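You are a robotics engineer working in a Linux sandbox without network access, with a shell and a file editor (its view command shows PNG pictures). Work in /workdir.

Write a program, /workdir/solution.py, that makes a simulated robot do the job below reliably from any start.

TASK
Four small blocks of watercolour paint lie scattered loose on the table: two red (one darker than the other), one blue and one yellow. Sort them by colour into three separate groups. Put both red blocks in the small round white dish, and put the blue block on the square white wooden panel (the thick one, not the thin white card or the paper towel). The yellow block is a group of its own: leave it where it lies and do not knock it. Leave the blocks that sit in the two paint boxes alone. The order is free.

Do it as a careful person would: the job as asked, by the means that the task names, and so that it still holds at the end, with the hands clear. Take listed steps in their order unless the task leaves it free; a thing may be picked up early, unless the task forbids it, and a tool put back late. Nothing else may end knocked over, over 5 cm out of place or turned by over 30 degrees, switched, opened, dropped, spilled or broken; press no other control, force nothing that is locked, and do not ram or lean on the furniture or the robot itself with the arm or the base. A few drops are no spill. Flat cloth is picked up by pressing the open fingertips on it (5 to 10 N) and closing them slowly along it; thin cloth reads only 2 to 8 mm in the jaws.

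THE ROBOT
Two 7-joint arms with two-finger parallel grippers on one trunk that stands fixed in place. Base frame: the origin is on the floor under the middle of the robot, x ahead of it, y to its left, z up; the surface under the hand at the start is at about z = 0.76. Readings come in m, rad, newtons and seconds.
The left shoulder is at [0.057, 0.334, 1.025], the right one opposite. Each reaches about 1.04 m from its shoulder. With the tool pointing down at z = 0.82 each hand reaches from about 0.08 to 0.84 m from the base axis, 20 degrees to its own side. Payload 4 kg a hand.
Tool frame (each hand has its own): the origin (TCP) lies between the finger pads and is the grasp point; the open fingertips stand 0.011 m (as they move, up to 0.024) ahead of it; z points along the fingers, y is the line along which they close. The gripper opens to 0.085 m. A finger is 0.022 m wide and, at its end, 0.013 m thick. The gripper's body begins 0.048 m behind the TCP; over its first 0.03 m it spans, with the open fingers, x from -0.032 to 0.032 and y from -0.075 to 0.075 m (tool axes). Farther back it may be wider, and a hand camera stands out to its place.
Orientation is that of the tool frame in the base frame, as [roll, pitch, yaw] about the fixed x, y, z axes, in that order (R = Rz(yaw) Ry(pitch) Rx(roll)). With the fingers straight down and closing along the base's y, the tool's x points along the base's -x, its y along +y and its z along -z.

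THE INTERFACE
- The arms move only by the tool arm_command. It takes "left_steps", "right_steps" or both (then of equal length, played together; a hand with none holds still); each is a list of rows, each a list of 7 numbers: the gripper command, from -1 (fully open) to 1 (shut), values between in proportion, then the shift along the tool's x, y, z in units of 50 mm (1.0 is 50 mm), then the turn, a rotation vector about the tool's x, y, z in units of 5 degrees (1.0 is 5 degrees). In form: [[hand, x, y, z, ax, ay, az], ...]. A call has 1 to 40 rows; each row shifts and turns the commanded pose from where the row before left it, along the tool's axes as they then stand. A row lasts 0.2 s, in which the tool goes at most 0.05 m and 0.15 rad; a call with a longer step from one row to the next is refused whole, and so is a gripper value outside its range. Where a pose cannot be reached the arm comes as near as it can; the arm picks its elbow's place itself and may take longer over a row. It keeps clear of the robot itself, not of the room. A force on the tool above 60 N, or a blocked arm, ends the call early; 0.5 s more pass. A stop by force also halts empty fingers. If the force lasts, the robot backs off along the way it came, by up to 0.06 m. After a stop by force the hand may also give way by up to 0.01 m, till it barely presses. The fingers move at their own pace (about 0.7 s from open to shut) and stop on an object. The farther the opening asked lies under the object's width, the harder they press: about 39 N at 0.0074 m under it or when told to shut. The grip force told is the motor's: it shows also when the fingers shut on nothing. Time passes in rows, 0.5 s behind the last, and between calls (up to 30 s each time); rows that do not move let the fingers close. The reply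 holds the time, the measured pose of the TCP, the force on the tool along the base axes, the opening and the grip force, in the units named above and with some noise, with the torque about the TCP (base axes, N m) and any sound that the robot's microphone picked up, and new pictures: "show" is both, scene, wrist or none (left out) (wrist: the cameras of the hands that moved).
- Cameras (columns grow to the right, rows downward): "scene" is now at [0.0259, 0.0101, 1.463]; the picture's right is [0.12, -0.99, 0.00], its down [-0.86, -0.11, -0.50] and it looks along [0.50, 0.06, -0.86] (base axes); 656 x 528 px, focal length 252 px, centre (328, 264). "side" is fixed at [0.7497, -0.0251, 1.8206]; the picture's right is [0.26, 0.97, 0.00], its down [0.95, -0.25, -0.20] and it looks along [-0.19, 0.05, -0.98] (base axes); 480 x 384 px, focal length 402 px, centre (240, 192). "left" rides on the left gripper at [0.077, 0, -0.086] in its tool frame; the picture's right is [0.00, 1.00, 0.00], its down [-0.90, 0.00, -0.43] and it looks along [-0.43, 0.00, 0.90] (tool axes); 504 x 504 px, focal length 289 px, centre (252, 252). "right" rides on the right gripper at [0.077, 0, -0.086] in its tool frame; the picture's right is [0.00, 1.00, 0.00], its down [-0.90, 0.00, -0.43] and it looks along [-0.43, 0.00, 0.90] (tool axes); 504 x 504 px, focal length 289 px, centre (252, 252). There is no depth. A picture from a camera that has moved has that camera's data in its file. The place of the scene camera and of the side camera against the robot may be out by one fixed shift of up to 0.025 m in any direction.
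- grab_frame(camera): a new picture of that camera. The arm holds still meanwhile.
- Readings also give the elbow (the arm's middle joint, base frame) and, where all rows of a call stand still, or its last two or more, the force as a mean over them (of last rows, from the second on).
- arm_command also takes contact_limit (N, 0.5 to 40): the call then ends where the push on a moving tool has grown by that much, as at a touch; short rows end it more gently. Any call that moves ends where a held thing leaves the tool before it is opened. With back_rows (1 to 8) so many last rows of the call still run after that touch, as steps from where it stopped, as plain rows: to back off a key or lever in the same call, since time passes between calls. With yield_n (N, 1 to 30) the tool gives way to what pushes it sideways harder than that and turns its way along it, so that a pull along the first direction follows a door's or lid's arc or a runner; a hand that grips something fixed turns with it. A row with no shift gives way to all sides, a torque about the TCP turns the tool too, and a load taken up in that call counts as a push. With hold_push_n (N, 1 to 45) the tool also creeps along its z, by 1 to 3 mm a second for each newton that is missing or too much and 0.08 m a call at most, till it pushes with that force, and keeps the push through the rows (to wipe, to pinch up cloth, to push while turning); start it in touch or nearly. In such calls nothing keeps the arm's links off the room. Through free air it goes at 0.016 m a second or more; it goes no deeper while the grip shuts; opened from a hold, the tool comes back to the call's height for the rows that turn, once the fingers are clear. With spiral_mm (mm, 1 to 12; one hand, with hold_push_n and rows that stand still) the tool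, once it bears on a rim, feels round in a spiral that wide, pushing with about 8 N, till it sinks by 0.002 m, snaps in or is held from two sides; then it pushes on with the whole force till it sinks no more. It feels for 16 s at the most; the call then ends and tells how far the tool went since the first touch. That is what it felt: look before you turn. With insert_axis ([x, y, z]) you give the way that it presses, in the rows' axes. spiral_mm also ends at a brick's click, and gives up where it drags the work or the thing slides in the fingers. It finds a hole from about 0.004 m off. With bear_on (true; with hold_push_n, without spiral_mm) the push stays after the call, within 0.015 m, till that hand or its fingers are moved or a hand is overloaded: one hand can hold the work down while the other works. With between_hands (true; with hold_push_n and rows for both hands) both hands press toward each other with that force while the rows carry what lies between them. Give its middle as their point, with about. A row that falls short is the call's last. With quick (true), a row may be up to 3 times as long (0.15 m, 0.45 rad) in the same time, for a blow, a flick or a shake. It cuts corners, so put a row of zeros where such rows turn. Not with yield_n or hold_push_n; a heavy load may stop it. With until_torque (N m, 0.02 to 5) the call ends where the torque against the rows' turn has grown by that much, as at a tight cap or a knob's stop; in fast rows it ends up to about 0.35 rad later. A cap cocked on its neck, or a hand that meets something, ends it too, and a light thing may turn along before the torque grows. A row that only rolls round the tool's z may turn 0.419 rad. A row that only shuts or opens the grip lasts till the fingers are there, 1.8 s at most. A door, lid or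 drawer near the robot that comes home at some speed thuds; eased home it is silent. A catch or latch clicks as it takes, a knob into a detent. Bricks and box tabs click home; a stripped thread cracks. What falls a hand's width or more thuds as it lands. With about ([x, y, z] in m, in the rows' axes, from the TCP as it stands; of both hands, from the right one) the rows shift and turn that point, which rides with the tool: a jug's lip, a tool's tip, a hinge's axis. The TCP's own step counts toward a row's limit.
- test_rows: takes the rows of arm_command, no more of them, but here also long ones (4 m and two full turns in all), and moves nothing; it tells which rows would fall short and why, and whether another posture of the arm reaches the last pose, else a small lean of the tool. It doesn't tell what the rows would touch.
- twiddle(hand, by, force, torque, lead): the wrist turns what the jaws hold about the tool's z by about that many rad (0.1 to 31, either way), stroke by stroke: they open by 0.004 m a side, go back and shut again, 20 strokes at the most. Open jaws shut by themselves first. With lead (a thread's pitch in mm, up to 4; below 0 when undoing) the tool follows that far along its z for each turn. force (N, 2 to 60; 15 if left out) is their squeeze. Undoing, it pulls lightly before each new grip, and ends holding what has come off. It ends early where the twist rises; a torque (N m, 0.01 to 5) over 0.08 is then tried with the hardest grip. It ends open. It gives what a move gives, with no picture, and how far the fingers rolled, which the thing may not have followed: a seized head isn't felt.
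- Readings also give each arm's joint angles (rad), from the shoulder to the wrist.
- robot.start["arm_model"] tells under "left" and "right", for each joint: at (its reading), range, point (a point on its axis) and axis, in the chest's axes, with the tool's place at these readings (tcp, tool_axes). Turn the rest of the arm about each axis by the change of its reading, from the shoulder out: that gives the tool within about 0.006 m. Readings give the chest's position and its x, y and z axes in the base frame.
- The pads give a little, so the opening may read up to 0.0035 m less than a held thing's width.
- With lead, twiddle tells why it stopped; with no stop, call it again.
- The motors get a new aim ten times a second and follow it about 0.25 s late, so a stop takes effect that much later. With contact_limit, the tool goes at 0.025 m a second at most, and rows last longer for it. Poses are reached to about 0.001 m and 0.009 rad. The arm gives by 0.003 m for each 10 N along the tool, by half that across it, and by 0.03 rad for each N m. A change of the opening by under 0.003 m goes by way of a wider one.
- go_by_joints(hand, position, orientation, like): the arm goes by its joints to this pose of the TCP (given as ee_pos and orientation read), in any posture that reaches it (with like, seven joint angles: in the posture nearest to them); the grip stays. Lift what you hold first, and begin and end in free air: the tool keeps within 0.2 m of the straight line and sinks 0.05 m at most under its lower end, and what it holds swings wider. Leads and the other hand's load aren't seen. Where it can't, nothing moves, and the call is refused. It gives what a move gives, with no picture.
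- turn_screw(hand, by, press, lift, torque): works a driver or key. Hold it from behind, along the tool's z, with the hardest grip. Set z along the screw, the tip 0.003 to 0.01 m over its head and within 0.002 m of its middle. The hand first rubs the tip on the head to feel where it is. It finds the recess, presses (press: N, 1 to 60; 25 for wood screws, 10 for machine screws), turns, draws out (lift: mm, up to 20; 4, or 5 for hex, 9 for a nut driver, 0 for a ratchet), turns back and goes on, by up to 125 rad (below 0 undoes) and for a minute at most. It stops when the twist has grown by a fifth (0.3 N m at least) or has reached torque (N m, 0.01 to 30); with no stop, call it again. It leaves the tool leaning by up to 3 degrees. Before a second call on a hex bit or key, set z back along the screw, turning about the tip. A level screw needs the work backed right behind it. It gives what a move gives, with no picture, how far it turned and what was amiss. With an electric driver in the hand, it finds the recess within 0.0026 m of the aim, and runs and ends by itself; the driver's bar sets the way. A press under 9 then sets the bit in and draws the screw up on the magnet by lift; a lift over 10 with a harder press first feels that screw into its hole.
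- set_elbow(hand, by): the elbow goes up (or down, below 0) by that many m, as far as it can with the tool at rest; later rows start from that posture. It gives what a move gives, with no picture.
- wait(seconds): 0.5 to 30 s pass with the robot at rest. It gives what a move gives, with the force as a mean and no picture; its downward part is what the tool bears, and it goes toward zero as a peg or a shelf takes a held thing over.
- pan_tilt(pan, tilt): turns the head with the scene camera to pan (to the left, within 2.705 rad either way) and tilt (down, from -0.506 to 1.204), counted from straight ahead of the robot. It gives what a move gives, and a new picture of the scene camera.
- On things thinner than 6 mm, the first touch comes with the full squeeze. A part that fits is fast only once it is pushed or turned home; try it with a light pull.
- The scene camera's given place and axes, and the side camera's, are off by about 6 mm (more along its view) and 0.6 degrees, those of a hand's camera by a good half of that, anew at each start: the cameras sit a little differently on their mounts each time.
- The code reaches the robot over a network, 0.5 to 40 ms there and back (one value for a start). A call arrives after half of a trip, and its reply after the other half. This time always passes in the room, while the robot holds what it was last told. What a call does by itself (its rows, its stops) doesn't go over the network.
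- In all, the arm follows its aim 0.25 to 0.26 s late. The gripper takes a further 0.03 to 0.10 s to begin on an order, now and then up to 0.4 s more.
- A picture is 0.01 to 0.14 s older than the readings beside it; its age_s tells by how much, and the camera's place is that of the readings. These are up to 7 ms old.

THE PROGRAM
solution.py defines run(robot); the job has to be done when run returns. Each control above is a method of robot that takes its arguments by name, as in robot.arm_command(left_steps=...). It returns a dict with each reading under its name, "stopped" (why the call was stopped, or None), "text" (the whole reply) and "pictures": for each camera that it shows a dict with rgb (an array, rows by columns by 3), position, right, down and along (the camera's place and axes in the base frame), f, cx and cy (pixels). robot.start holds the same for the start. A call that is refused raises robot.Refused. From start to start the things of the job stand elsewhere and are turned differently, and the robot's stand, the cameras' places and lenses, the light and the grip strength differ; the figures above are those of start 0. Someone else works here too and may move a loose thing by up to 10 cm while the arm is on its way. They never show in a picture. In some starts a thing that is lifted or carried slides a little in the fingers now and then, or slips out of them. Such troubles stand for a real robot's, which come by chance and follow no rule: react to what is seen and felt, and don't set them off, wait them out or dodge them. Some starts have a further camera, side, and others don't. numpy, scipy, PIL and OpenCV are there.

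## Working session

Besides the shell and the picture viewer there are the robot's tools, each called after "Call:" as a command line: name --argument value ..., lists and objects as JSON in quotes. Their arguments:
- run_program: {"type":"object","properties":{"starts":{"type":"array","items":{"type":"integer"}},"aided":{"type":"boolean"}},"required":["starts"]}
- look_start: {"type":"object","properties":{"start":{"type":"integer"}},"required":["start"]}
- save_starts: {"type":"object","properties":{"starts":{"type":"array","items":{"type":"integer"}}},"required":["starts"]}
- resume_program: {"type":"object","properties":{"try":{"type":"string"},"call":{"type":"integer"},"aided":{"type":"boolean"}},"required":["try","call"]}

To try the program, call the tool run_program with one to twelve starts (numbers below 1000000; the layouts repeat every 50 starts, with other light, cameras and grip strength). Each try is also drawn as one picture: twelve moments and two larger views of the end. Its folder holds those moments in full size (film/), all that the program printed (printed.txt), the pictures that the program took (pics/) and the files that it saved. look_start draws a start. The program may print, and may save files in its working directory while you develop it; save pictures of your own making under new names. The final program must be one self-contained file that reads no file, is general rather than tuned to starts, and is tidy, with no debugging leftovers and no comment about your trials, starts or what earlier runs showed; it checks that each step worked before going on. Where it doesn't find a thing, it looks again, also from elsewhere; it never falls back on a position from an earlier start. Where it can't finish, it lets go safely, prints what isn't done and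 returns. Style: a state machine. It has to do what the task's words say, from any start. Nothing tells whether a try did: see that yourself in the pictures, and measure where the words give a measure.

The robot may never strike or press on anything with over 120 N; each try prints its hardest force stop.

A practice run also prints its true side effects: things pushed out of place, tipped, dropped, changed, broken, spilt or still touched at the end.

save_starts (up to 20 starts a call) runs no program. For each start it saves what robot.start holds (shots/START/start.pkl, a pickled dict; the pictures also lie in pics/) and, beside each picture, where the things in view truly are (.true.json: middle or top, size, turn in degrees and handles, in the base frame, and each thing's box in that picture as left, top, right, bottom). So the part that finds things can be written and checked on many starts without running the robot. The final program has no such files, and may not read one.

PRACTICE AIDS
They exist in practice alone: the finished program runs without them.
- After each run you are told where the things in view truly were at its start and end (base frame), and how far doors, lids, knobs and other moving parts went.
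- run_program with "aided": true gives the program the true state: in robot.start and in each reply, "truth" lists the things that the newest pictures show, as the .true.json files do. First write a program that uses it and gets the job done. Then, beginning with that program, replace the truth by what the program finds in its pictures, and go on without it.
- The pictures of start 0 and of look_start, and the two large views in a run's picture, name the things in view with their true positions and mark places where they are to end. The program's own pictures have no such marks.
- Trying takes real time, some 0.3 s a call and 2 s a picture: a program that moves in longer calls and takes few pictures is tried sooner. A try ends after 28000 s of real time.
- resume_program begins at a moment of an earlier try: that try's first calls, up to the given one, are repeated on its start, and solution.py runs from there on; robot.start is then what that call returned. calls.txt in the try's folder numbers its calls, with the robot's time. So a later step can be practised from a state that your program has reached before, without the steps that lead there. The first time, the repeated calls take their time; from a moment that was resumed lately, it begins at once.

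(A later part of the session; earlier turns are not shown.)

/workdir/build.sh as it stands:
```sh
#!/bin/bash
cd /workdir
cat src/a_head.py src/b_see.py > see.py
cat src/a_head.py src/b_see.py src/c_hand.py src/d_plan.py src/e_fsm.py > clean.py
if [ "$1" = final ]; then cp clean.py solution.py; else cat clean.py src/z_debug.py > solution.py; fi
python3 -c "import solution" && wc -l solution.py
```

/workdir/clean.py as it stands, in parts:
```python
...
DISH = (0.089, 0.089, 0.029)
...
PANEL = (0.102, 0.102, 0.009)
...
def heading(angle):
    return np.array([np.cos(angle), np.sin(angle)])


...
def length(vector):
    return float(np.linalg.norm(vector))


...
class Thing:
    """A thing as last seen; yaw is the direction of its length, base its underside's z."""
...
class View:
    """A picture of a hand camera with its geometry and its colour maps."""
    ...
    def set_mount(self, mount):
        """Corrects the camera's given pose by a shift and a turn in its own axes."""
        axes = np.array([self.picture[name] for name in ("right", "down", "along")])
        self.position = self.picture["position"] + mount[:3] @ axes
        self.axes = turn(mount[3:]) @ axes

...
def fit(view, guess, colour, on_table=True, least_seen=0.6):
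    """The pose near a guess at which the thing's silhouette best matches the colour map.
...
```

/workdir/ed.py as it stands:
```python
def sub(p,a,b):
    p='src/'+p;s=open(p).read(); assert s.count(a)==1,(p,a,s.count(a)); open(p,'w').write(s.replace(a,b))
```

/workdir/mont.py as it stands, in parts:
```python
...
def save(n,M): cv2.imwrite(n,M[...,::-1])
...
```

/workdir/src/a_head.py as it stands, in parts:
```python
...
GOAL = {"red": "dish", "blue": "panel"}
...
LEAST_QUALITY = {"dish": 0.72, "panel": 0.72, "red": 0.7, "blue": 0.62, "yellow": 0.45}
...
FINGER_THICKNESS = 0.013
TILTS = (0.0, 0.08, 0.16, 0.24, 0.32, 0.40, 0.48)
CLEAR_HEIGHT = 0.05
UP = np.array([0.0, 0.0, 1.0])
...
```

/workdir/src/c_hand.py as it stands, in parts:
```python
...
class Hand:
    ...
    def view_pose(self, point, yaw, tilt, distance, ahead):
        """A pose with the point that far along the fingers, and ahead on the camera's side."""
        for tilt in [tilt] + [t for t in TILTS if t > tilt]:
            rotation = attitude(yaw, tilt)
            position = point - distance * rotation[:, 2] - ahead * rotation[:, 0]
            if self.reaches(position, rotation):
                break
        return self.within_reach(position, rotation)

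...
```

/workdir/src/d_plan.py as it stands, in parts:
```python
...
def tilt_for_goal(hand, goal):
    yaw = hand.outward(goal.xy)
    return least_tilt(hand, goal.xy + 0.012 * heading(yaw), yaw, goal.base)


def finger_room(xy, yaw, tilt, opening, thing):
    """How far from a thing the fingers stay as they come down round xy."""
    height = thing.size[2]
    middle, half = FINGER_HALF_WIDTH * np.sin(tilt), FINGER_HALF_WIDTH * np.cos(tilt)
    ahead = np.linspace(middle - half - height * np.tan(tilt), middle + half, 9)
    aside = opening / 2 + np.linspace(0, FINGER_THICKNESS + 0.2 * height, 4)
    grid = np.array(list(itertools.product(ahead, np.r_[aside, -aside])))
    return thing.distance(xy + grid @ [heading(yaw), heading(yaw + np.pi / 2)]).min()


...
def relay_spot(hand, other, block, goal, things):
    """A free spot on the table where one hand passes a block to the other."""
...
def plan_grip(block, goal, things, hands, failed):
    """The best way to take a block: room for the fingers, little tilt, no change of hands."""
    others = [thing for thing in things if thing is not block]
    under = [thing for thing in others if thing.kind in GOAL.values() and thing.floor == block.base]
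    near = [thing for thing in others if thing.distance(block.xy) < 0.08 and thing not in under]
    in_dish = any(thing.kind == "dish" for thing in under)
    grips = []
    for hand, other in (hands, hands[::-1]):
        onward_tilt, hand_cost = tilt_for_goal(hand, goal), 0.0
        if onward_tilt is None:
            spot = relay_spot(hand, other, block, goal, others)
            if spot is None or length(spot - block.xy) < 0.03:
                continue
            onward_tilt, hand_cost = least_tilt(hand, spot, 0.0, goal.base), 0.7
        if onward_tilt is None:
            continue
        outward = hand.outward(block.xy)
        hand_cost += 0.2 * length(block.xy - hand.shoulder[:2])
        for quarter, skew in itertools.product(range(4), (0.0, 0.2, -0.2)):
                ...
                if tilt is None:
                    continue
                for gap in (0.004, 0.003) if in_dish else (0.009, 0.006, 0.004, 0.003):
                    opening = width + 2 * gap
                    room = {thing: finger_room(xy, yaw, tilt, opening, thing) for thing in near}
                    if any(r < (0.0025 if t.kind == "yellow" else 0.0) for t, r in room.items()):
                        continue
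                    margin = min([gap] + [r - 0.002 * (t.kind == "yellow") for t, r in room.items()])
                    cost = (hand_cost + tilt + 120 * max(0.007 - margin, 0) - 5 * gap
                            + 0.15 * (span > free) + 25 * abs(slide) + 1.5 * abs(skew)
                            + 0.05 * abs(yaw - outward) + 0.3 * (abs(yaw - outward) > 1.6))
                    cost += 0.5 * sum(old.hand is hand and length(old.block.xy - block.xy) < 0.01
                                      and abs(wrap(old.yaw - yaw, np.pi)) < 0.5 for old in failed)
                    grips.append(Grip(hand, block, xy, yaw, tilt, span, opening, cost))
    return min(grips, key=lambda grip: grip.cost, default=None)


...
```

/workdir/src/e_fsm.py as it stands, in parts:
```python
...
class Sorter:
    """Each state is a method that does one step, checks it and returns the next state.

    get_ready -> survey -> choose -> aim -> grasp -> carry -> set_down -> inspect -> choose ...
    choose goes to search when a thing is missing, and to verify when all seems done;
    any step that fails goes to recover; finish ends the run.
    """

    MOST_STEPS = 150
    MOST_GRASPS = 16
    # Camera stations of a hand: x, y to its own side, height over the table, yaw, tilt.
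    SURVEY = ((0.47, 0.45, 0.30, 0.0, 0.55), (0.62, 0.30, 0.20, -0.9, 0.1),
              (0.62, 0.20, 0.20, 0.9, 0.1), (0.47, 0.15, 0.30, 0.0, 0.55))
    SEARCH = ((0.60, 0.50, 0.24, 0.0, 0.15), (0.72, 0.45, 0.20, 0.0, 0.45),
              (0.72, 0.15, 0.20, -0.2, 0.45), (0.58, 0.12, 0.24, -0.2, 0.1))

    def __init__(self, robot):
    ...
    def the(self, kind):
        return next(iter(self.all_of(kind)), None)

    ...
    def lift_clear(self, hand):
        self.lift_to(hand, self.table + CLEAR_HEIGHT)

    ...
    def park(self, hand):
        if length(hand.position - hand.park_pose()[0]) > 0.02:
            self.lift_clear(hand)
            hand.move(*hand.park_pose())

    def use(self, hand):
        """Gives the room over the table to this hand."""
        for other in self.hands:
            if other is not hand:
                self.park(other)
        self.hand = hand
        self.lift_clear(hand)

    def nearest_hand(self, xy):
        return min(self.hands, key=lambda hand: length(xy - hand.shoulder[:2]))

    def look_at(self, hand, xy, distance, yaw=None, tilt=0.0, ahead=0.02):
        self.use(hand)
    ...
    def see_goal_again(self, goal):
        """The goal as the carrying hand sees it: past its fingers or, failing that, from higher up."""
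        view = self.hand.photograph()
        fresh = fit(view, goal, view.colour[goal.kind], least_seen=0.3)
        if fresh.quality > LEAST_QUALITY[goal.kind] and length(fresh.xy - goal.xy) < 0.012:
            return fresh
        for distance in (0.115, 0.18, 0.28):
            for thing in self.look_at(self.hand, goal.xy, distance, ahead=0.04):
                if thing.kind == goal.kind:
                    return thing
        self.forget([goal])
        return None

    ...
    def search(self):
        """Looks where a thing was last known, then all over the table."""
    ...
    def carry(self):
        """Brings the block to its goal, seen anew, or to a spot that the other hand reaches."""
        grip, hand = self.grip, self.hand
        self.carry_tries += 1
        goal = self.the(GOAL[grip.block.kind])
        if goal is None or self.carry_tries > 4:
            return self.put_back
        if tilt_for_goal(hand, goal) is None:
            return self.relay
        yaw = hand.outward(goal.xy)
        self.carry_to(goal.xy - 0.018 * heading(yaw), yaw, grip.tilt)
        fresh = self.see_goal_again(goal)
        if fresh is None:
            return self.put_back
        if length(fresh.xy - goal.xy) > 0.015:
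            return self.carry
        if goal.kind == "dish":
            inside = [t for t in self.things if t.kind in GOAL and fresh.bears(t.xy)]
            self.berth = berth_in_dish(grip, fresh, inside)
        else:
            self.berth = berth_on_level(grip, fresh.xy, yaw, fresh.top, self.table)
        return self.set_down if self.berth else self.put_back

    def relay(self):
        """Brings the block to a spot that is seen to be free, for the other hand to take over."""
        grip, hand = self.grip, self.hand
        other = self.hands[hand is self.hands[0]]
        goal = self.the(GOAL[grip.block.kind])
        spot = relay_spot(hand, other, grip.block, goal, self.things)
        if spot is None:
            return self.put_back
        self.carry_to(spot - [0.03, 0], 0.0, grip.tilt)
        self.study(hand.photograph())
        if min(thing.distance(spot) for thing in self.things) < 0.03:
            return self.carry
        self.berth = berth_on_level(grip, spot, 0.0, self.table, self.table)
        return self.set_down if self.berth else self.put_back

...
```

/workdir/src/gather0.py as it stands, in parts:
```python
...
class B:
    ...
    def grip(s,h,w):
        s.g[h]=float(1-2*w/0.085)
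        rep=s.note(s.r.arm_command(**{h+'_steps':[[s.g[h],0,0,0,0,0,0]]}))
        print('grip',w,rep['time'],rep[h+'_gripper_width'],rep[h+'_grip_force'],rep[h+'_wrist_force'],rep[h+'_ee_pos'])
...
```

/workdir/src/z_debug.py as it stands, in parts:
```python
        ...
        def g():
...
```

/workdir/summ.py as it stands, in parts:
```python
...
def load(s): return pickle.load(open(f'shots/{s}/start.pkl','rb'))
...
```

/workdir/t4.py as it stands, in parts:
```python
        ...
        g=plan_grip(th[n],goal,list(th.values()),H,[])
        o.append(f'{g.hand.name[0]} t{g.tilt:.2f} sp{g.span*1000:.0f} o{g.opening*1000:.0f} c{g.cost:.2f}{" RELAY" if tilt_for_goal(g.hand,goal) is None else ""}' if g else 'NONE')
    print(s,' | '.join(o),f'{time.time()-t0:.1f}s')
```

Call:
run_program --starts '[50,53,56,57,62,64,66,68,69,73,75,79]' --aided true

```text
start 50: the program ran to its end; ended at 216 s after 136 calls; force stops 0; side effects: none; picture: runs/010_start50/film.png
truly, at the start (base frame, m): crimson paint pan middle [0.661, 0.284, 0.765], turned -149.0 degrees; mixing dish middle [0.671, 0.384, 0.775], turned -123.0 degrees; scarlet paint pan middle [0.561, 0.034, 0.765], turned -149.0 degrees; cobalt blue paint pan middle [0.613, 0.037, 0.765], turned 121.0 degrees; white painting panel middle [0.693, -0.336, 0.765], turned -70.0 degrees; lemon yellow paint pan middle [0.713, 0.151, 0.765], turned 86.0 degrees; pencil middle [0.85, 0.28, 0.764], turned -78.0 degrees; pen middle [0.9, 0.27, 0.765], turned -85.0 degrees; wide wash brush middle [0.85, 0.08, 0.765], turned 78.0 degrees; eraser middle [0.85, 0.45, 0.766], turned -60.0 degrees; marker pen middle [0.965, 0.27, 0.769], turned -98.0 degrees
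truly, at the end (base frame, m): crimson paint pan middle [0.674, 0.398, 0.772], turned -85.0 degrees; mixing dish middle [0.673, 0.386, 0.775], turned -122.0 degrees; scarlet paint pan middle [0.677, 0.375, 0.772], turned -84.0 degrees; cobalt blue paint pan middle [0.692, -0.336, 0.774], turned 90.0 degrees; white painting panel middle [0.693, -0.336, 0.765], turned -70.0 degrees; lemon yellow paint pan middle [0.713, 0.151, 0.765], turned 86.0 degrees
truly, parts that move: ink pad lid turns from 0 (shut) to 125 (open) degrees: -0 at the start, -0 to -0 on the way, -0 at the end; dryer filter lid turns from 0 (shut) to 110 (open) degrees: -0 at the start, -0 to -0 on the way, -0 at the end
carry: the left arm was stopped: stopped in row 11 (left hand): the held thing left the tool; the commanded pose is now the measured one
Done: both red blocks are in the dish and the blue block is on the panel.

start 53: the program ran to its end; ended at 205 s after 119 calls; force stops 0; side effects: none; picture: runs/010_start53/film.png
truly, at the start (base frame, m): crimson paint pan middle [0.603, -0.077, 0.765], turned 155.0 degrees; mixing dish middle [0.641, 0.104, 0.775], turned 93.0 degrees; scarlet paint pan middle [0.609, -0.143, 0.765], turned 122.0 degrees; cobalt blue paint pan middle [0.711, -0.158, 0.765], turned 88.0 degrees; white painting panel middle [0.649, -0.527, 0.765], turned 176.0 degrees; lemon yellow paint pan middle [0.687, -0.044, 0.765], turned -1.0 degrees
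truly, at the end (base frame, m): crimson paint pan middle [0.654, 0.093, 0.772], turned -47.0 degrees; mixing dish middle [0.645, 0.102, 0.775], turned 91.0 degrees; scarlet paint pan middle [0.64, 0.112, 0.772], turned 130.0 degrees; cobalt blue paint pan middle [0.65, -0.528, 0.774], turned 72.0 degrees; white painting panel middle [0.649, -0.527, 0.765], turned 176.0 degrees; lemon yellow paint pan middle [0.687, -0.044, 0.765], turned -1.0 degrees
truly, parts that move: dryer filter lid turns from 0 (shut) to 110 (open) degrees: -0 at the start, -0 to -0 on the way, -0 at the end
Done: both red blocks are in the dish and the blue block is on the panel.

start 56: the program ran to its end; ended at 253 s after 149 calls; force stops 0; side effects: none; picture: runs/010_start56/film.png
truly, at the start (base frame, m): crimson paint pan middle [0.594, 0.052, 0.765], turned -34.0 degrees; mixing dish middle [0.624, 0.251, 0.775], turned -84.0 degrees; scarlet paint pan middle [0.698, -0.121, 0.765], turned -121.0 degrees; cobalt blue paint pan middle [0.683, 0.015, 0.765], turned -152.0 degrees; white painting panel middle [0.635, -0.537, 0.765], turned -97.0 degrees; lemon yellow paint pan middle [0.566, -0.214, 0.765], turned -163.0 degrees; wide wash brush middle [0.85, 0.13, 0.765], turned 78.0 degrees
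truly, at the end (base frame, m): crimson paint pan middle [0.63, 0.264, 0.772], turned -100.0 degrees; mixing dish middle [0.625, 0.254, 0.775], turned -83.0 degrees; scarlet paint pan middle [0.622, 0.24, 0.772], turned -101.0 degrees; cobalt blue paint pan middle [0.634, -0.536, 0.774], turned 161.0 degrees; white painting panel middle [0.635, -0.537, 0.765], turned -97.0 degrees; lemon yellow paint pan middle [0.566, -0.214, 0.765], turned -163.0 degrees
grasp: the fingers did not shut on the red block
Done: both red blocks are in the dish and the blue block is on the panel.

start 57: the program ran to its end; ended at 229 s after 139 calls; force stops 0; side effects: none; picture: runs/010_start57/film.png
truly, at the start (base frame, m): crimson paint pan middle [0.759, 0.113, 0.765], turned -98.0 degrees; mixing dish middle [0.728, 0.458, 0.775], turned 18.0 degrees; scarlet paint pan middle [0.73, -0.035, 0.765], turned 95.0 degrees; cobalt blue paint pan middle [0.698, 0.315, 0.765], turned 94.0 degrees; white painting panel middle [0.622, -0.097, 0.765], turned 141.0 degrees; lemon yellow paint pan middle [0.753, -0.089, 0.765], turned -88.0 degrees
truly, at the end (base frame, m): crimson paint pan middle [0.73, 0.448, 0.772], turned -79.0 degrees; mixing dish middle [0.727, 0.46, 0.775], turned 18.0 degrees; scarlet paint pan middle [0.725, 0.473, 0.772], turned 104.0 degrees; cobalt blue paint pan middle [0.625, -0.099, 0.774], turned 53.0 degrees; white painting panel middle [0.622, -0.097, 0.765], turned 141.0 degrees; lemon yellow paint pan middle [0.753, -0.089, 0.765], turned -88.0 degrees
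truly, parts that move: dryer filter lid turns from 0 (shut) to 110 (open) degrees: -0 at the start, -0 to -0 on the way, -0 at the end; ink pad lid turns from 0 (shut) to 125 (open) degrees: -0 at the start, -0 to -0 on the way, -0 at the end
carry: the left arm was stopped: stopped in row 9 (left hand): the held thing left the tool; the commanded pose is now the measured one
Done: both red blocks are in the dish and the blue block is on the panel.

start 62: the program ran to its end; ended at 204 s after 122 calls; force stops 0; side effects: none; picture: runs/010_start62/film.png
truly, at the start (base frame, m): crimson paint pan middle [0.691, 0.351, 0.765], turned -117.0 degrees; mixing dish middle [0.594, 0.382, 0.775], turned -33.0 degrees; scarlet paint pan middle [0.633, 0.026, 0.765], turned 75.0 degrees; cobalt blue paint pan middle [0.61, 0.195, 0.765], turned -130.0 degrees; white painting panel middle [0.592, -0.084, 0.765], turned -85.0 degrees; lemon yellow paint pan middle [0.693, 0.182, 0.765], turned -176.0 degrees; pencil middle [0.85, 0.33, 0.764], turned -78.0 degrees
truly, at the end (base frame, m): crimson paint pan middle [0.593, 0.368, 0.772], turned -83.0 degrees; mixing dish middle [0.593, 0.379, 0.775], turned -28.0 degrees; scarlet paint pan middle [0.591, 0.391, 0.772], turned 99.0 degrees; cobalt blue paint pan middle [0.591, -0.084, 0.774], turned -129.0 degrees; white painting panel middle [0.592, -0.084, 0.765], turned -85.0 degrees; lemon yellow paint pan middle [0.693, 0.182, 0.765], turned -176.0 degrees
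truly, parts that move: dryer filter lid turns from 0 (shut) to 110 (open) degrees: -0 at the start, -0 to -0 on the way, -0 at the end; ink pad lid turns from 0 (shut) to 125 (open) degrees: -0 at the start, -0 to -0 on the way, -0 at the end
Done: both red blocks are in the dish and the blue block is on the panel.

start 64: the program ran to its end; ended at 199 s after 119 calls; force stops 0; side effects: none; picture: runs/010_start64/film.png
truly, at the start (base frame, m): crimson paint pan middle [0.675, 0.208, 0.765], turned 56.0 degrees; mixing dish middle [0.771, 0.281, 0.775], turned 175.0 degrees; scarlet paint pan middle [0.804, -0.082, 0.765], turned -6.0 degrees; cobalt blue paint pan middle [0.832, -0.246, 0.765], turned -168.0 degrees; white painting panel middle [0.66, -0.157, 0.765], turned 26.0 degrees; lemon yellow paint pan middle [0.626, 0.061, 0.765], turned -40.0 degrees
truly, at the end (base frame, m): crimson paint pan middle [0.774, 0.267, 0.772], turned 87.0 degrees; mixing dish middle [0.771, 0.28, 0.775], turned 175.0 degrees; scarlet paint pan middle [0.771, 0.292, 0.772], turned 77.0 degrees; cobalt blue paint pan middle [0.661, -0.155, 0.774], turned -163.0 degrees; white painting panel middle [0.66, -0.157, 0.765], turned 26.0 degrees; lemon yellow paint pan middle [0.626, 0.061, 0.765], turned -40.0 degrees
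truly, parts that move: ink pad lid turns from 0 (shut) to 125 (open) degrees: -0 at the start, -0 to -0 on the way, -0 at the end; dryer filter lid turns from 0 (shut) to 110 (open) degrees: -0 at the start, -0 to -0 on the way, -0 at the end
Done: both red blocks are in the dish and the blue block is on the panel.

start 66: the program ran to its end; ended at 246 s after 152 calls; force stops 0; side effects: none; picture: runs/010_start66/film.png
truly, at the start (base frame, m): crimson paint pan middle [0.689, -0.068, 0.765], turned -104.0 degrees; mixing dish middle [0.826, 0.122, 0.775], turned 75.0 degrees; scarlet paint pan middle [0.751, -0.434, 0.765], turned -110.0 degrees; cobalt blue paint pan middle [0.674, -0.028, 0.765], turned 93.0 degrees; white painting panel middle [0.778, -0.607, 0.765], turned 144.0 degrees; lemon yellow paint pan middle [0.832, -0.297, 0.765], turned -89.0 degrees
truly, at the end (base frame, m): crimson paint pan middle [0.825, 0.129, 0.772], turned -99.0 degrees; mixing dish middle [0.824, 0.119, 0.775], turned 75.0 degrees; scarlet paint pan middle [0.822, 0.106, 0.772], turned -98.0 degrees; cobalt blue paint pan middle [0.778, -0.608, 0.774], turned -22.0 degrees; white painting panel middle [0.778, -0.607, 0.765], turned 144.0 degrees; lemon yellow paint pan middle [0.832, -0.297, 0.765], turned -89.0 degrees
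truly, parts that move: dryer filter lid turns from 0 (shut) to 110 (open) degrees: -0 at the start, -0 to -0 on the way, -0 at the end; ink pad lid turns from 0 (shut) to 125 (open) degrees: -0 at the start, -0 to -0 on the way, -0 at the end
Done: both red blocks are in the dish and the blue block is on the panel.

start 68: the program ran to its end; ended at 261 s after 157 calls; force stops 0; side effects: none; picture: runs/010_start68/film.png
truly, at the start (base frame, m): crimson paint pan middle [0.83, 0.266, 0.765], turned -19.0 degrees; mixing dish middle [0.711, 0.343, 0.775], turned -169.0 degrees; scarlet paint pan middle [0.823, 0.019, 0.765], turned 65.0 degrees; cobalt blue paint pan middle [0.639, 0.1, 0.765], turned 18.0 degrees; white painting panel middle [0.736, -0.118, 0.765], turned 95.0 degrees; lemon yellow paint pan middle [0.767, 0.262, 0.765], turned 113.0 degrees; pencil middle [0.95, 0.33, 0.764], turned -78.0 degrees
truly, at the end (base frame, m): crimson paint pan middle [0.703, 0.344, 0.772], turned 1.0 degrees; mixing dish middle [0.714, 0.344, 0.775], turned -170.0 degrees; scarlet paint pan middle [0.725, 0.344, 0.772], turned 0.0 degrees; cobalt blue paint pan middle [0.736, -0.118, 0.774], turned 18.0 degrees; white painting panel middle [0.736, -0.118, 0.765], turned 95.0 degrees; lemon yellow paint pan middle [0.767, 0.262, 0.765], turned 113.0 degrees
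truly, parts that move: ink pad lid turns from 0 (shut) to 125 (open) degrees: -0 at the start, -0 to -0 on the way, -0 at the end
carry: the right arm was stopped: stopped in row 12 (right hand): the held thing left the tool; the commanded pose is now the measured one
grasp: the blue block is gone from the fingers
Done: both red blocks are in the dish and the blue block is on the panel.

start 69: the program ran to its end; ended at 275 s after 167 calls; force stops 0; side effects: none; picture: runs/010_start69/film.png
truly, at the start (base frame, m): crimson paint pan middle [0.642, -0.056, 0.765], turned 8.0 degrees; mixing dish middle [0.629, 0.063, 0.775], turned -27.0 degrees; scarlet paint pan middle [0.562, -0.144, 0.765], turned -178.0 degrees; cobalt blue paint pan middle [0.728, 0.188, 0.765], turned 69.0 degrees; white painting panel middle [0.608, -0.402, 0.765], turned 90.0 degrees; lemon yellow paint pan middle [0.628, -0.226, 0.765], turned 30.0 degrees; wide wash brush middle [0.85, 0.13, 0.765], turned 78.0 degrees
truly, at the end (base frame, m): crimson paint pan middle [0.638, 0.07, 0.772], turned 58.0 degrees; mixing dish middle [0.63, 0.061, 0.775], turned -28.0 degrees; scarlet paint pan middle [0.627, 0.049, 0.772], turned -117.0 degrees; cobalt blue paint pan middle [0.605, -0.404, 0.774], turned 83.0 degrees; white painting panel middle [0.608, -0.402, 0.765], turned 90.0 degrees; lemon yellow paint pan middle [0.628, -0.226, 0.765], turned 30.0 degrees
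truly, parts that move: dryer filter lid turns from 0 (shut) to 110 (open) degrees: -0 at the start, -0 to -0 on the way, -0 at the end; ink pad lid turns from 0 (shut) to 125 (open) degrees: -0 at the start, -0 to -0 on the way, -0 at the end
grasp: the fingers did not shut on the red block
Done: both red blocks are in the dish and the blue block is on the panel.

start 73: the program ran to its end; ended at 262 s after 159 calls; force stops 0; side effects: none; picture: runs/010_start73/film.png
truly, at the start (base frame, m): crimson paint pan middle [0.663, -0.05, 0.765], turned -46.0 degrees; mixing dish middle [0.827, 0.112, 0.775], turned 0.0 degrees; scarlet paint pan middle [0.689, -0.453, 0.765], turned 45.0 degrees; cobalt blue paint pan middle [0.782, 0.028, 0.765], turned 86.0 degrees; white painting panel middle [0.79, -0.607, 0.765], turned -61.0 degrees; lemon yellow paint pan middle [0.775, -0.18, 0.765], turned 129.0 degrees
truly, at the end (base frame, m): crimson paint pan middle [0.824, 0.103, 0.772], turned -111.0 degrees; mixing dish middle [0.827, 0.113, 0.775], turned -1.0 degrees; scarlet paint pan middle [0.831, 0.125, 0.772], turned 66.0 degrees; cobalt blue paint pan middle [0.79, -0.607, 0.774], turned 69.0 degrees; white painting panel middle [0.79, -0.607, 0.765], turned -61.0 degrees; lemon yellow paint pan middle [0.775, -0.18, 0.765], turned 129.0 degrees
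truly, parts that move: dryer filter lid turns from 0 (shut) to 110 (open) degrees: -0 at the start, -0 to -0 on the way, -0 at the end
Done: both red blocks are in the dish and the blue block is on the panel.

start 75: the program ran to its end; ended at 203 s after 113 calls; force stops 0; side effects: none; picture: runs/010_start75/film.png
truly, at the start (base frame, m): crimson paint pan middle [0.57, -0.004, 0.765], turned 174.0 degrees; mixing dish middle [0.651, 0.375, 0.775], turned 17.0 degrees; scarlet paint pan middle [0.647, 0.166, 0.765], turned -171.0 degrees; cobalt blue paint pan middle [0.575, 0.224, 0.765], turned 179.0 degrees; white painting panel middle [0.727, 0.044, 0.765], turned -162.0 degrees; lemon yellow paint pan middle [0.528, 0.283, 0.765], turned -158.0 degrees
truly, at the end (base frame, m): crimson paint pan middle [0.654, 0.391, 0.772], turned -88.0 degrees; mixing dish middle [0.652, 0.38, 0.775], turned 18.0 degrees; scarlet paint pan middle [0.654, 0.369, 0.772], turned -90.0 degrees; cobalt blue paint pan middle [0.73, 0.044, 0.774], turned -113.0 degrees; white painting panel middle [0.727, 0.044, 0.765], turned -162.0 degrees; lemon yellow paint pan middle [0.528, 0.283, 0.765], turned -158.0 degrees
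truly, parts that move: dryer filter lid turns from 0 (shut) to 110 (open) degrees: -0 at the start, -0 to -0 on the way, -0 at the end; ink pad lid turns from 0 (shut) to 125 (open) degrees: -0 at the start, -0 to -0 on the way, -0 at the end
Done: both red blocks are in the dish and the blue block is on the panel.

start 79: the program ran to its end; ended at 247 s after 148 calls; force stops 0; side effects: none; picture: runs/010_start79/film.png
truly, at the start (base frame, m): crimson paint pan middle [0.629, 0.212, 0.765], turned 179.0 degrees; mixing dish middle [0.843, 0.145, 0.775], turned -60.0 degrees; scarlet paint pan middle [0.641, 0.27, 0.765], turned 73.0 degrees; cobalt blue paint pan middle [0.694, 0.057, 0.765], turned 72.0 degrees; white painting panel middle [0.796, -0.22, 0.765], turned 67.0 degrees; lemon yellow paint pan middle [0.722, -0.089, 0.765], turned 146.0 degrees
truly, at the end (base frame, m): crimson paint pan middle [0.839, 0.131, 0.772], turned -104.0 degrees; mixing dish middle [0.842, 0.143, 0.775], turned -60.0 degrees; scarlet paint pan middle [0.844, 0.155, 0.772], turned 75.0 degrees; cobalt blue paint pan middle [0.797, -0.219, 0.774], turned 99.0 degrees; white painting panel middle [0.796, -0.22, 0.765], turned 67.0 degrees; lemon yellow paint pan middle [0.722, -0.089, 0.765], turned 146.0 degrees
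truly, parts that move: dryer heat switch slides from 0 (shut) to 16 (open) mm: 16 at the start, 16 to 16 on the way, 16 at the end; ink pad lid turns from 0 (shut) to 125 (open) degrees: -0 at the start, -0 to -0 on the way, -0 at the end
carry: the left arm was stopped: stopped in row 8 (left hand): the held thing left the tool; the commanded pose is now the measured one
Done: both red blocks are in the dish and the blue block is on the panel.
```

```bash
cd /workdir && python3 - <<'E'
import glob,re,numpy as np
for f in sorted(glob.glob('runs/010_*/log.txt')):
    o=[]
    for l in open(f):
        if ' again ' in l:
            m=re.search(r'again (\w+) was \[(.*?)\] now \[(.*?)\] (\S+) true \[(.*?)\] tip (\d+)',l)
            w,n=(np.array(m[i].split(),float) for i in(2,3));t=np.array(m[5].split(','),float)
            o.append(f"{m[1][0]} was {np.linalg.norm(w-t)*1000:.1f} now {((n-t)*1000).round().astype(int)} q{m[4]} z{m[6]}")
        if 'feel' in l and float(l.split('tip ')[1].split()[0])>4: o.append('f'+l.split('feel ')[1][0]+l.split('tip ')[1].split()[0])
    print(f[9:16],' | '.join(o))
E
python3 - <<'E'
import pickle,numpy as np,sys
sys.path.insert(0,'/workdir')
from PIL import Image
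T=[]
for r in ('010_start50','010_start66','010_start79'):
    S=pickle.load(open(f'/workdir/runs/{r}/shots.pkl','rb'))
    T.append(np.hstack([s['pic']['rgb'][60:440,62:442] for s in S if s['tag']=='carry'][-3:]))
Image.fromarray(np.vstack(T)).save('/workdir/pics/low.png')
E
```

```text
start50 p was 3.6 now [1 0] q0.94 z26 | fT11.6 | d was 2.2 now [2 0] q0.93 z39 | fF21.1 | d was 2.2 now [2 0] q0.75 z39 | fF26.2
start53 p was 1.4 now [ 0 -1] q0.93 z23 | fT10.3 | d was 2.2 now [1 0] q0.94 z39 | fF20.6 | d was 2.2 now [ 2 -1] q0.83 z37 | fF22.4
start56 d was 2.0 now [1 0] q0.86 z39 | fF21.9 | p was 1.4 now [1 0] q0.9 z25 | fT13.2 | d was 1.0 now [ 0 -1] q0.95 z89 | fF29.2
start57 p was 1.0 now [ 0 -1] q0.91 z24 | fT11.3 | d was 3.0 now [ 1 -1] q0.88 z37 | fF20.5 | d was 1.0 now [ 1 -1] q0.8 z37 | fF20.8
start62 p was 1.4 now [1 0] q0.93 z23 | fT10.7 | d was 2.0 now [2 0] q0.89 z37 | fF20.9 | d was 1.0 now [0 0] q0.92 z91 | fF20.2
start64 d was 3.6 now [1 0] q0.82 z38 | fF21.0 | p was 1.4 now [0 1] q0.91 z22 | fT11.6 | d was 0.0 now [ 1 -1] q0.83 z38 | fF24.5
start66 p was 4.5 now [ 1 -1] q0.91 z22 | fT10.6 | d was 0.0 now [0 0] q0.97 z82 | fF20.6 | d was 1.0 now [0 0] q0.93 z83 | fF24.4
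start68 p was 3.0 now [0 0] q0.91 z22 | fT10.8 | d was 1.0 now [2 0] q0.81 z35 | fF18.7 | d was 0.0 now [2 1] q0.83 z39 | fF19.2
start69 d was 1.0 now [ 1 -1] q0.89 z40 | fF21.4 | d was 3.6 now [ 1 -1] q0.73 z39 | fF22.4 | p was 2.2 now [0 0] q0.94 z22 | fT11.2
start73 p was 4.1 now [1 0] q0.94 z23 | fT10.7 | d was 0.0 now [0 1] q0.92 z82 | fF20.3 | d was 1.0 now [0 1] q0.9 z83 | fF23.8
start75 d was 1.0 now [1 1] q0.92 z39 | fF20.0 | d was 0.0 now [1 2] q0.75 z37 | fF22.3 | p was 3.6 now [0 0] q0.94 z23 | fT10.8
start79 p was 3.2 now [0 0] q0.94 z22 | fT11.8 | d was 1.0 now [0 0] q0.94 z81 | fF19.0 | d was 1.0 now [0 1] q0.87 z83 | fF21.7
```

View /workdir/pics/low.png

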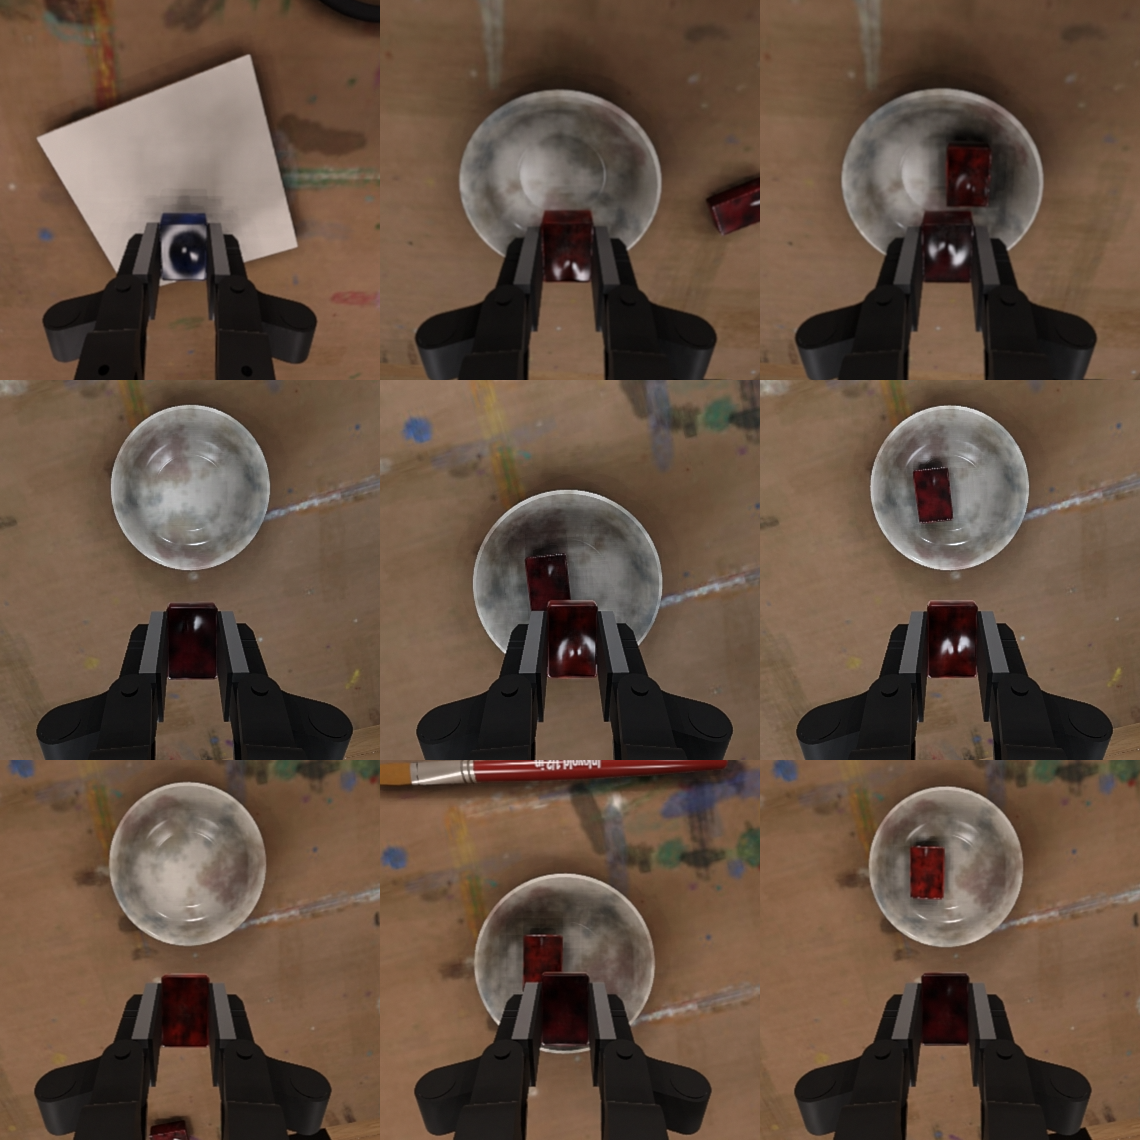

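```bash
cd /workdir && cat > t10.py <<'E'
from clean import *
import pickle,glob,re
rng=np.random.default_rng(1)
for d in sorted(glob.glob('runs/010_*')):
    S=pickle.load(open(d+'/shots.pkl','rb'));m=eval(re.search(r'mounts (.*)',open(d+'/log.txt').read())[1]);o=[]
    for s in S:
        if s['tag']!='carry' or s['pose'][0][2]>0.835:continue
        v=View(s['pic'],s['hand'],s['width']);v.set_mount(np.array(m[s['hand']=='right'])/1000)
        k,n,size=min((('dish','mixing',DISH),('panel','white',PANEL)),key=lambda a:length(s['pose'][0][:2]-s['truth'][a[1]]['centre'][:2]))
        t=np.array(s['truth'][n]['centre'][:2]);g=Thing(k,t+rng.normal(0,.002,2),0,size,.7605)
        a=fit(v,g,v.colour[k],least_seen=0.3);b=fit(v,g,v.colour[k],least_seen=0.13)
        # absent goal: same picture, guess elsewhere
        c=max((fit(v,replace(g,xy=g.xy+.07*heading(x)),v.colour[k],least_seen=.13) for x in (0,1.5,-1.5)),key=lambda t:t.quality*(length(t.xy-g.xy)>.03))
        o.append(f"{k[0]} q{a.quality:.2f}/{b.quality:.2f} e{((b.xy-t)*1000).round().astype(int)} x{c.quality:.2f}")
    print(d[9:],' | '.join(o))
E
python3 t10.py
```

```text
start50 p q0.94/0.94 e[1 0] x0.08 | d q0.90/0.90 e[3 0] x-0.19 | d q0.76/0.76 e[2 0] x-0.28
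start53 p q0.92/0.92 e[ 0 -1] x0.11 | d q0.91/0.91 e[2 0] x0.00 | d q0.80/0.80 e[ 2 -2] x0.00
start56 d q0.90/0.90 e[1 0] x-0.23 | p q0.91/0.91 e[1 0] x0.12 | d q0.59/0.59 e[ 1 -1] x-0.40
start57 p q0.88/0.88 e[ 0 -2] x0.00 | d q0.87/0.87 e[ 1 -1] x-0.27 | d q0.77/0.77 e[ 2 -1] x-0.31
start62 p q0.93/0.93 e[1 0] x0.16 | d q0.86/0.86 e[3 0] x-0.21 | d q0.74/0.74 e[1 0] x-0.60
start64 d q0.86/0.86 e[0 0] x-0.60 | p q0.91/0.91 e[0 1] x0.04 | d q0.82/0.82 e[ 1 -1] x-0.29
start66 p q0.91/0.91 e[1 0] x0.16 | d q0.70/0.70 e[1 0] x-0.36 | d q0.56/0.56 e[2 1] x0.00
start68 p q0.90/0.90 e[0 0] x0.04 | d q0.81/0.81 e[2 0] x-0.22 | d q0.81/0.81 e[2 1] x-0.27
start69 d q0.88/0.88 e[ 1 -1] x0.00 | d q0.76/0.76 e[ 1 -1] x0.00 | p q0.92/0.92 e[0 0] x0.06
start73 p q0.92/0.92 e[2 0] x0.27 | d q0.68/0.68 e[1 0] x-0.24 | d q0.59/0.59 e[1 0] x-0.23
start75 d q0.91/0.91 e[1 1] x-0.22 | d q0.75/0.75 e[1 2] x-0.27 | p q0.95/0.95 e[-1  0] x0.06
start79 p q0.92/0.92 e[0 0] x-0.02 | d q0.56/0.56 e[2 0] x-0.29 | d q0.46/0.46 e[1 0] x-0.37
```

```bash
cd /workdir && sed -i 's/b=fit(v,g,v.colour\[k\],least_seen=0.13)/col=np.maximum(v.colour[k],0.85*v.unlike_table*v.clear);b=fit(v,g,col,least_seen=0.3)/; s/,v.colour\[k\],least_seen=.13)/,col,least_seen=.3)/' t10.py && python3 t10.py
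```

```text
start50 p q0.94/0.88 e[2 0] x0.06 | d q0.90/0.93 e[3 0] x-0.17 | d q0.76/0.86 e[3 0] x-0.22
start53 p q0.92/0.93 e[ 2 -1] x0.16 | d q0.91/0.91 e[2 1] x0.00 | d q0.80/0.84 e[ 3 -2] x0.00
start56 d q0.90/0.90 e[2 0] x-0.20 | p q0.91/0.94 e[2 0] x0.16 | d q0.59/0.80 e[ 1 -1] x0.00
start57 p q0.88/0.92 e[ 0 -2] x0.00 | d q0.87/0.91 e[ 1 -1] x-0.24 | d q0.77/0.85 e[ 2 -1] x0.00
start62 p q0.93/0.94 e[2 0] x0.17 | d q0.86/0.91 e[3 0] x-0.22 | d q0.74/0.83 e[2 0] x-0.24
start64 d q0.86/0.88 e[1 0] x0.00 | p q0.91/0.90 e[1 2] x0.07 | d q0.82/0.84 e[ 1 -2] x0.00
start66 p q0.91/0.89 e[ 3 -1] x0.00 | d q0.70/0.83 e[1 0] x0.00 | d q0.56/0.78 e[2 1] x0.00
start68 p q0.90/0.90 e[1 0] x0.08 | d q0.81/0.86 e[2 0] x0.00 | d q0.81/0.84 e[2 0] x0.00
start69 d q0.88/0.86 e[ 2 -2] x0.00 | d q0.76/0.83 e[ 2 -1] x0.00 | p q0.92/0.90 e[2 0] x0.07
start73 p q0.92/0.95 e[2 0] x0.00 | d q0.68/0.75 e[1 0] x0.00 | d q0.59/0.67 e[ 2 -1] x-0.17
start75 d q0.91/0.93 e[1 1] x-0.20 | d q0.75/0.86 e[1 2] x-0.20 | p q0.95/0.91 e[0 0] x0.19
start79 p q0.92/0.91 e[0 0] x-0.04 | d q0.56/0.67 e[2 0] x0.00 | d q0.46/0.65 e[1 0] x0.00
```

```bash
cd /workdir && python3 - <<'E'
from ed import sub
sub('e_fsm.py','''        fresh = fit(view, goal, view.colour[goal.kind], least_seen=0.3)
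        if fresh.quality > LEAST_QUALITY[goal.kind] and length(fresh.xy - goal.xy) < 0.012:
''','''        white_or_shaded = np.maximum(view.colour[goal.kind], 0.85 * view.unlike_table * view.clear)
        fresh = fit(view, goal, white_or_shaded, least_seen=0.3)
        if fresh.quality > 0.45 and length(fresh.xy - goal.xy) < 0.012:
''')
sub('a_head.py',"TILTS = (0.0, 0.08, 0.16, 0.24, 0.32, 0.40, 0.48)\n","TILTS = (0.0, 0.08, 0.16, 0.24, 0.32, 0.40, 0.48, 0.56, 0.64, 0.72)\nEASY_TILT = 0.48\n")
sub('d_plan.py','''def finger_room(''','''def serves(hand, other, goal):
    """Whether this hand may take a block all the way: it reaches the goal easily, or best."""
    tilt, others_tilt = tilt_for_goal(hand, goal), tilt_for_goal(other, goal)
    return tilt is not None and (others_tilt is None or tilt <= max(others_tilt, EASY_TILT))


def finger_room(''')
sub('d_plan.py','''        onward_tilt, hand_cost = tilt_for_goal(hand, goal), 0.0
        if onward_tilt is None:
            spot''','''        onward_tilt, hand_cost = tilt_for_goal(hand, goal), 0.0
        if not serves(hand, other, goal):
            spot''')
sub('d_plan.py',"cost = (hand_cost + tilt + 120 * max(0.007 - margin, 0) - 5 * gap\n","cost = (hand_cost + tilt + 5 * max(tilt - EASY_TILT, 0)\n                            + 120 * max(0.007 - margin, 0) - 5 * gap\n")
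sub('e_fsm.py','''        if tilt_for_goal(hand, goal) is None:
            return self.relay''','''        if not serves(hand, self.other_hand(), goal):
            return self.relay''')
sub('e_fsm.py','''        other = self.hands[hand is self.hands[0]]
        goal = self.the(GOAL[grip.block.kind])
        spot = relay_spot(hand, other, grip.block, goal, self.things)''','''        goal = self.the(GOAL[grip.block.kind])
        spot = relay_spot(hand, self.other_hand(), grip.block, goal, self.things)''')
sub('e_fsm.py','''        for other in self.hands:
            if other is not hand:
                self.park(other)
        self.hand = hand
        self.lift_clear(hand)
''','''        self.hand = hand
        self.park(self.other_hand())
        self.lift_clear(hand)

    def other_hand(self):
        return next(hand for hand in self.hands if hand is not self.hand)
''')
sub('c_hand.py',"for tilt in [tilt] + [t for t in TILTS if t > tilt]:","for tilt in [tilt] + [t for t in TILTS if tilt < t <= EASY_TILT]:")
sub('e_fsm.py',"MOST_STEPS = 150","MOST_STEPS = 200")
E
./build.sh; sed -i 's/tilt_for_goal(g.hand,goal) is None/not serves(g.hand,H[g.hand is H[0]],goal)/' t4.py; python3 t4.py | awk '/RELAY|NONE|t0.[567]/'
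```

```text
1218 solution.py
16 r t0.08 sp21 o39 c0.89 RELAY | l t0.32 sp21 o33 c0.88 | r t0.24 sp32 o50 c0.54 0.1s
19 l t0.00 sp21 o39 c0.13 | l t0.00 sp21 o39 c0.14 | l t0.00 sp21 o39 c0.80 RELAY 0.1s
22 r t0.40 sp32 o50 c1.37 RELAY | l t0.16 sp21 o39 c0.25 | r t0.24 sp32 o50 c0.49 0.1s
23 r t0.00 sp21 o39 c0.81 RELAY | l t0.32 sp21 o39 c0.48 | r t0.40 sp21 o39 c0.54 0.1s
26 l t0.16 sp32 o50 c0.44 | l t0.16 sp21 o39 c0.25 | l t0.00 sp21 o39 c0.76 RELAY 0.1s
```

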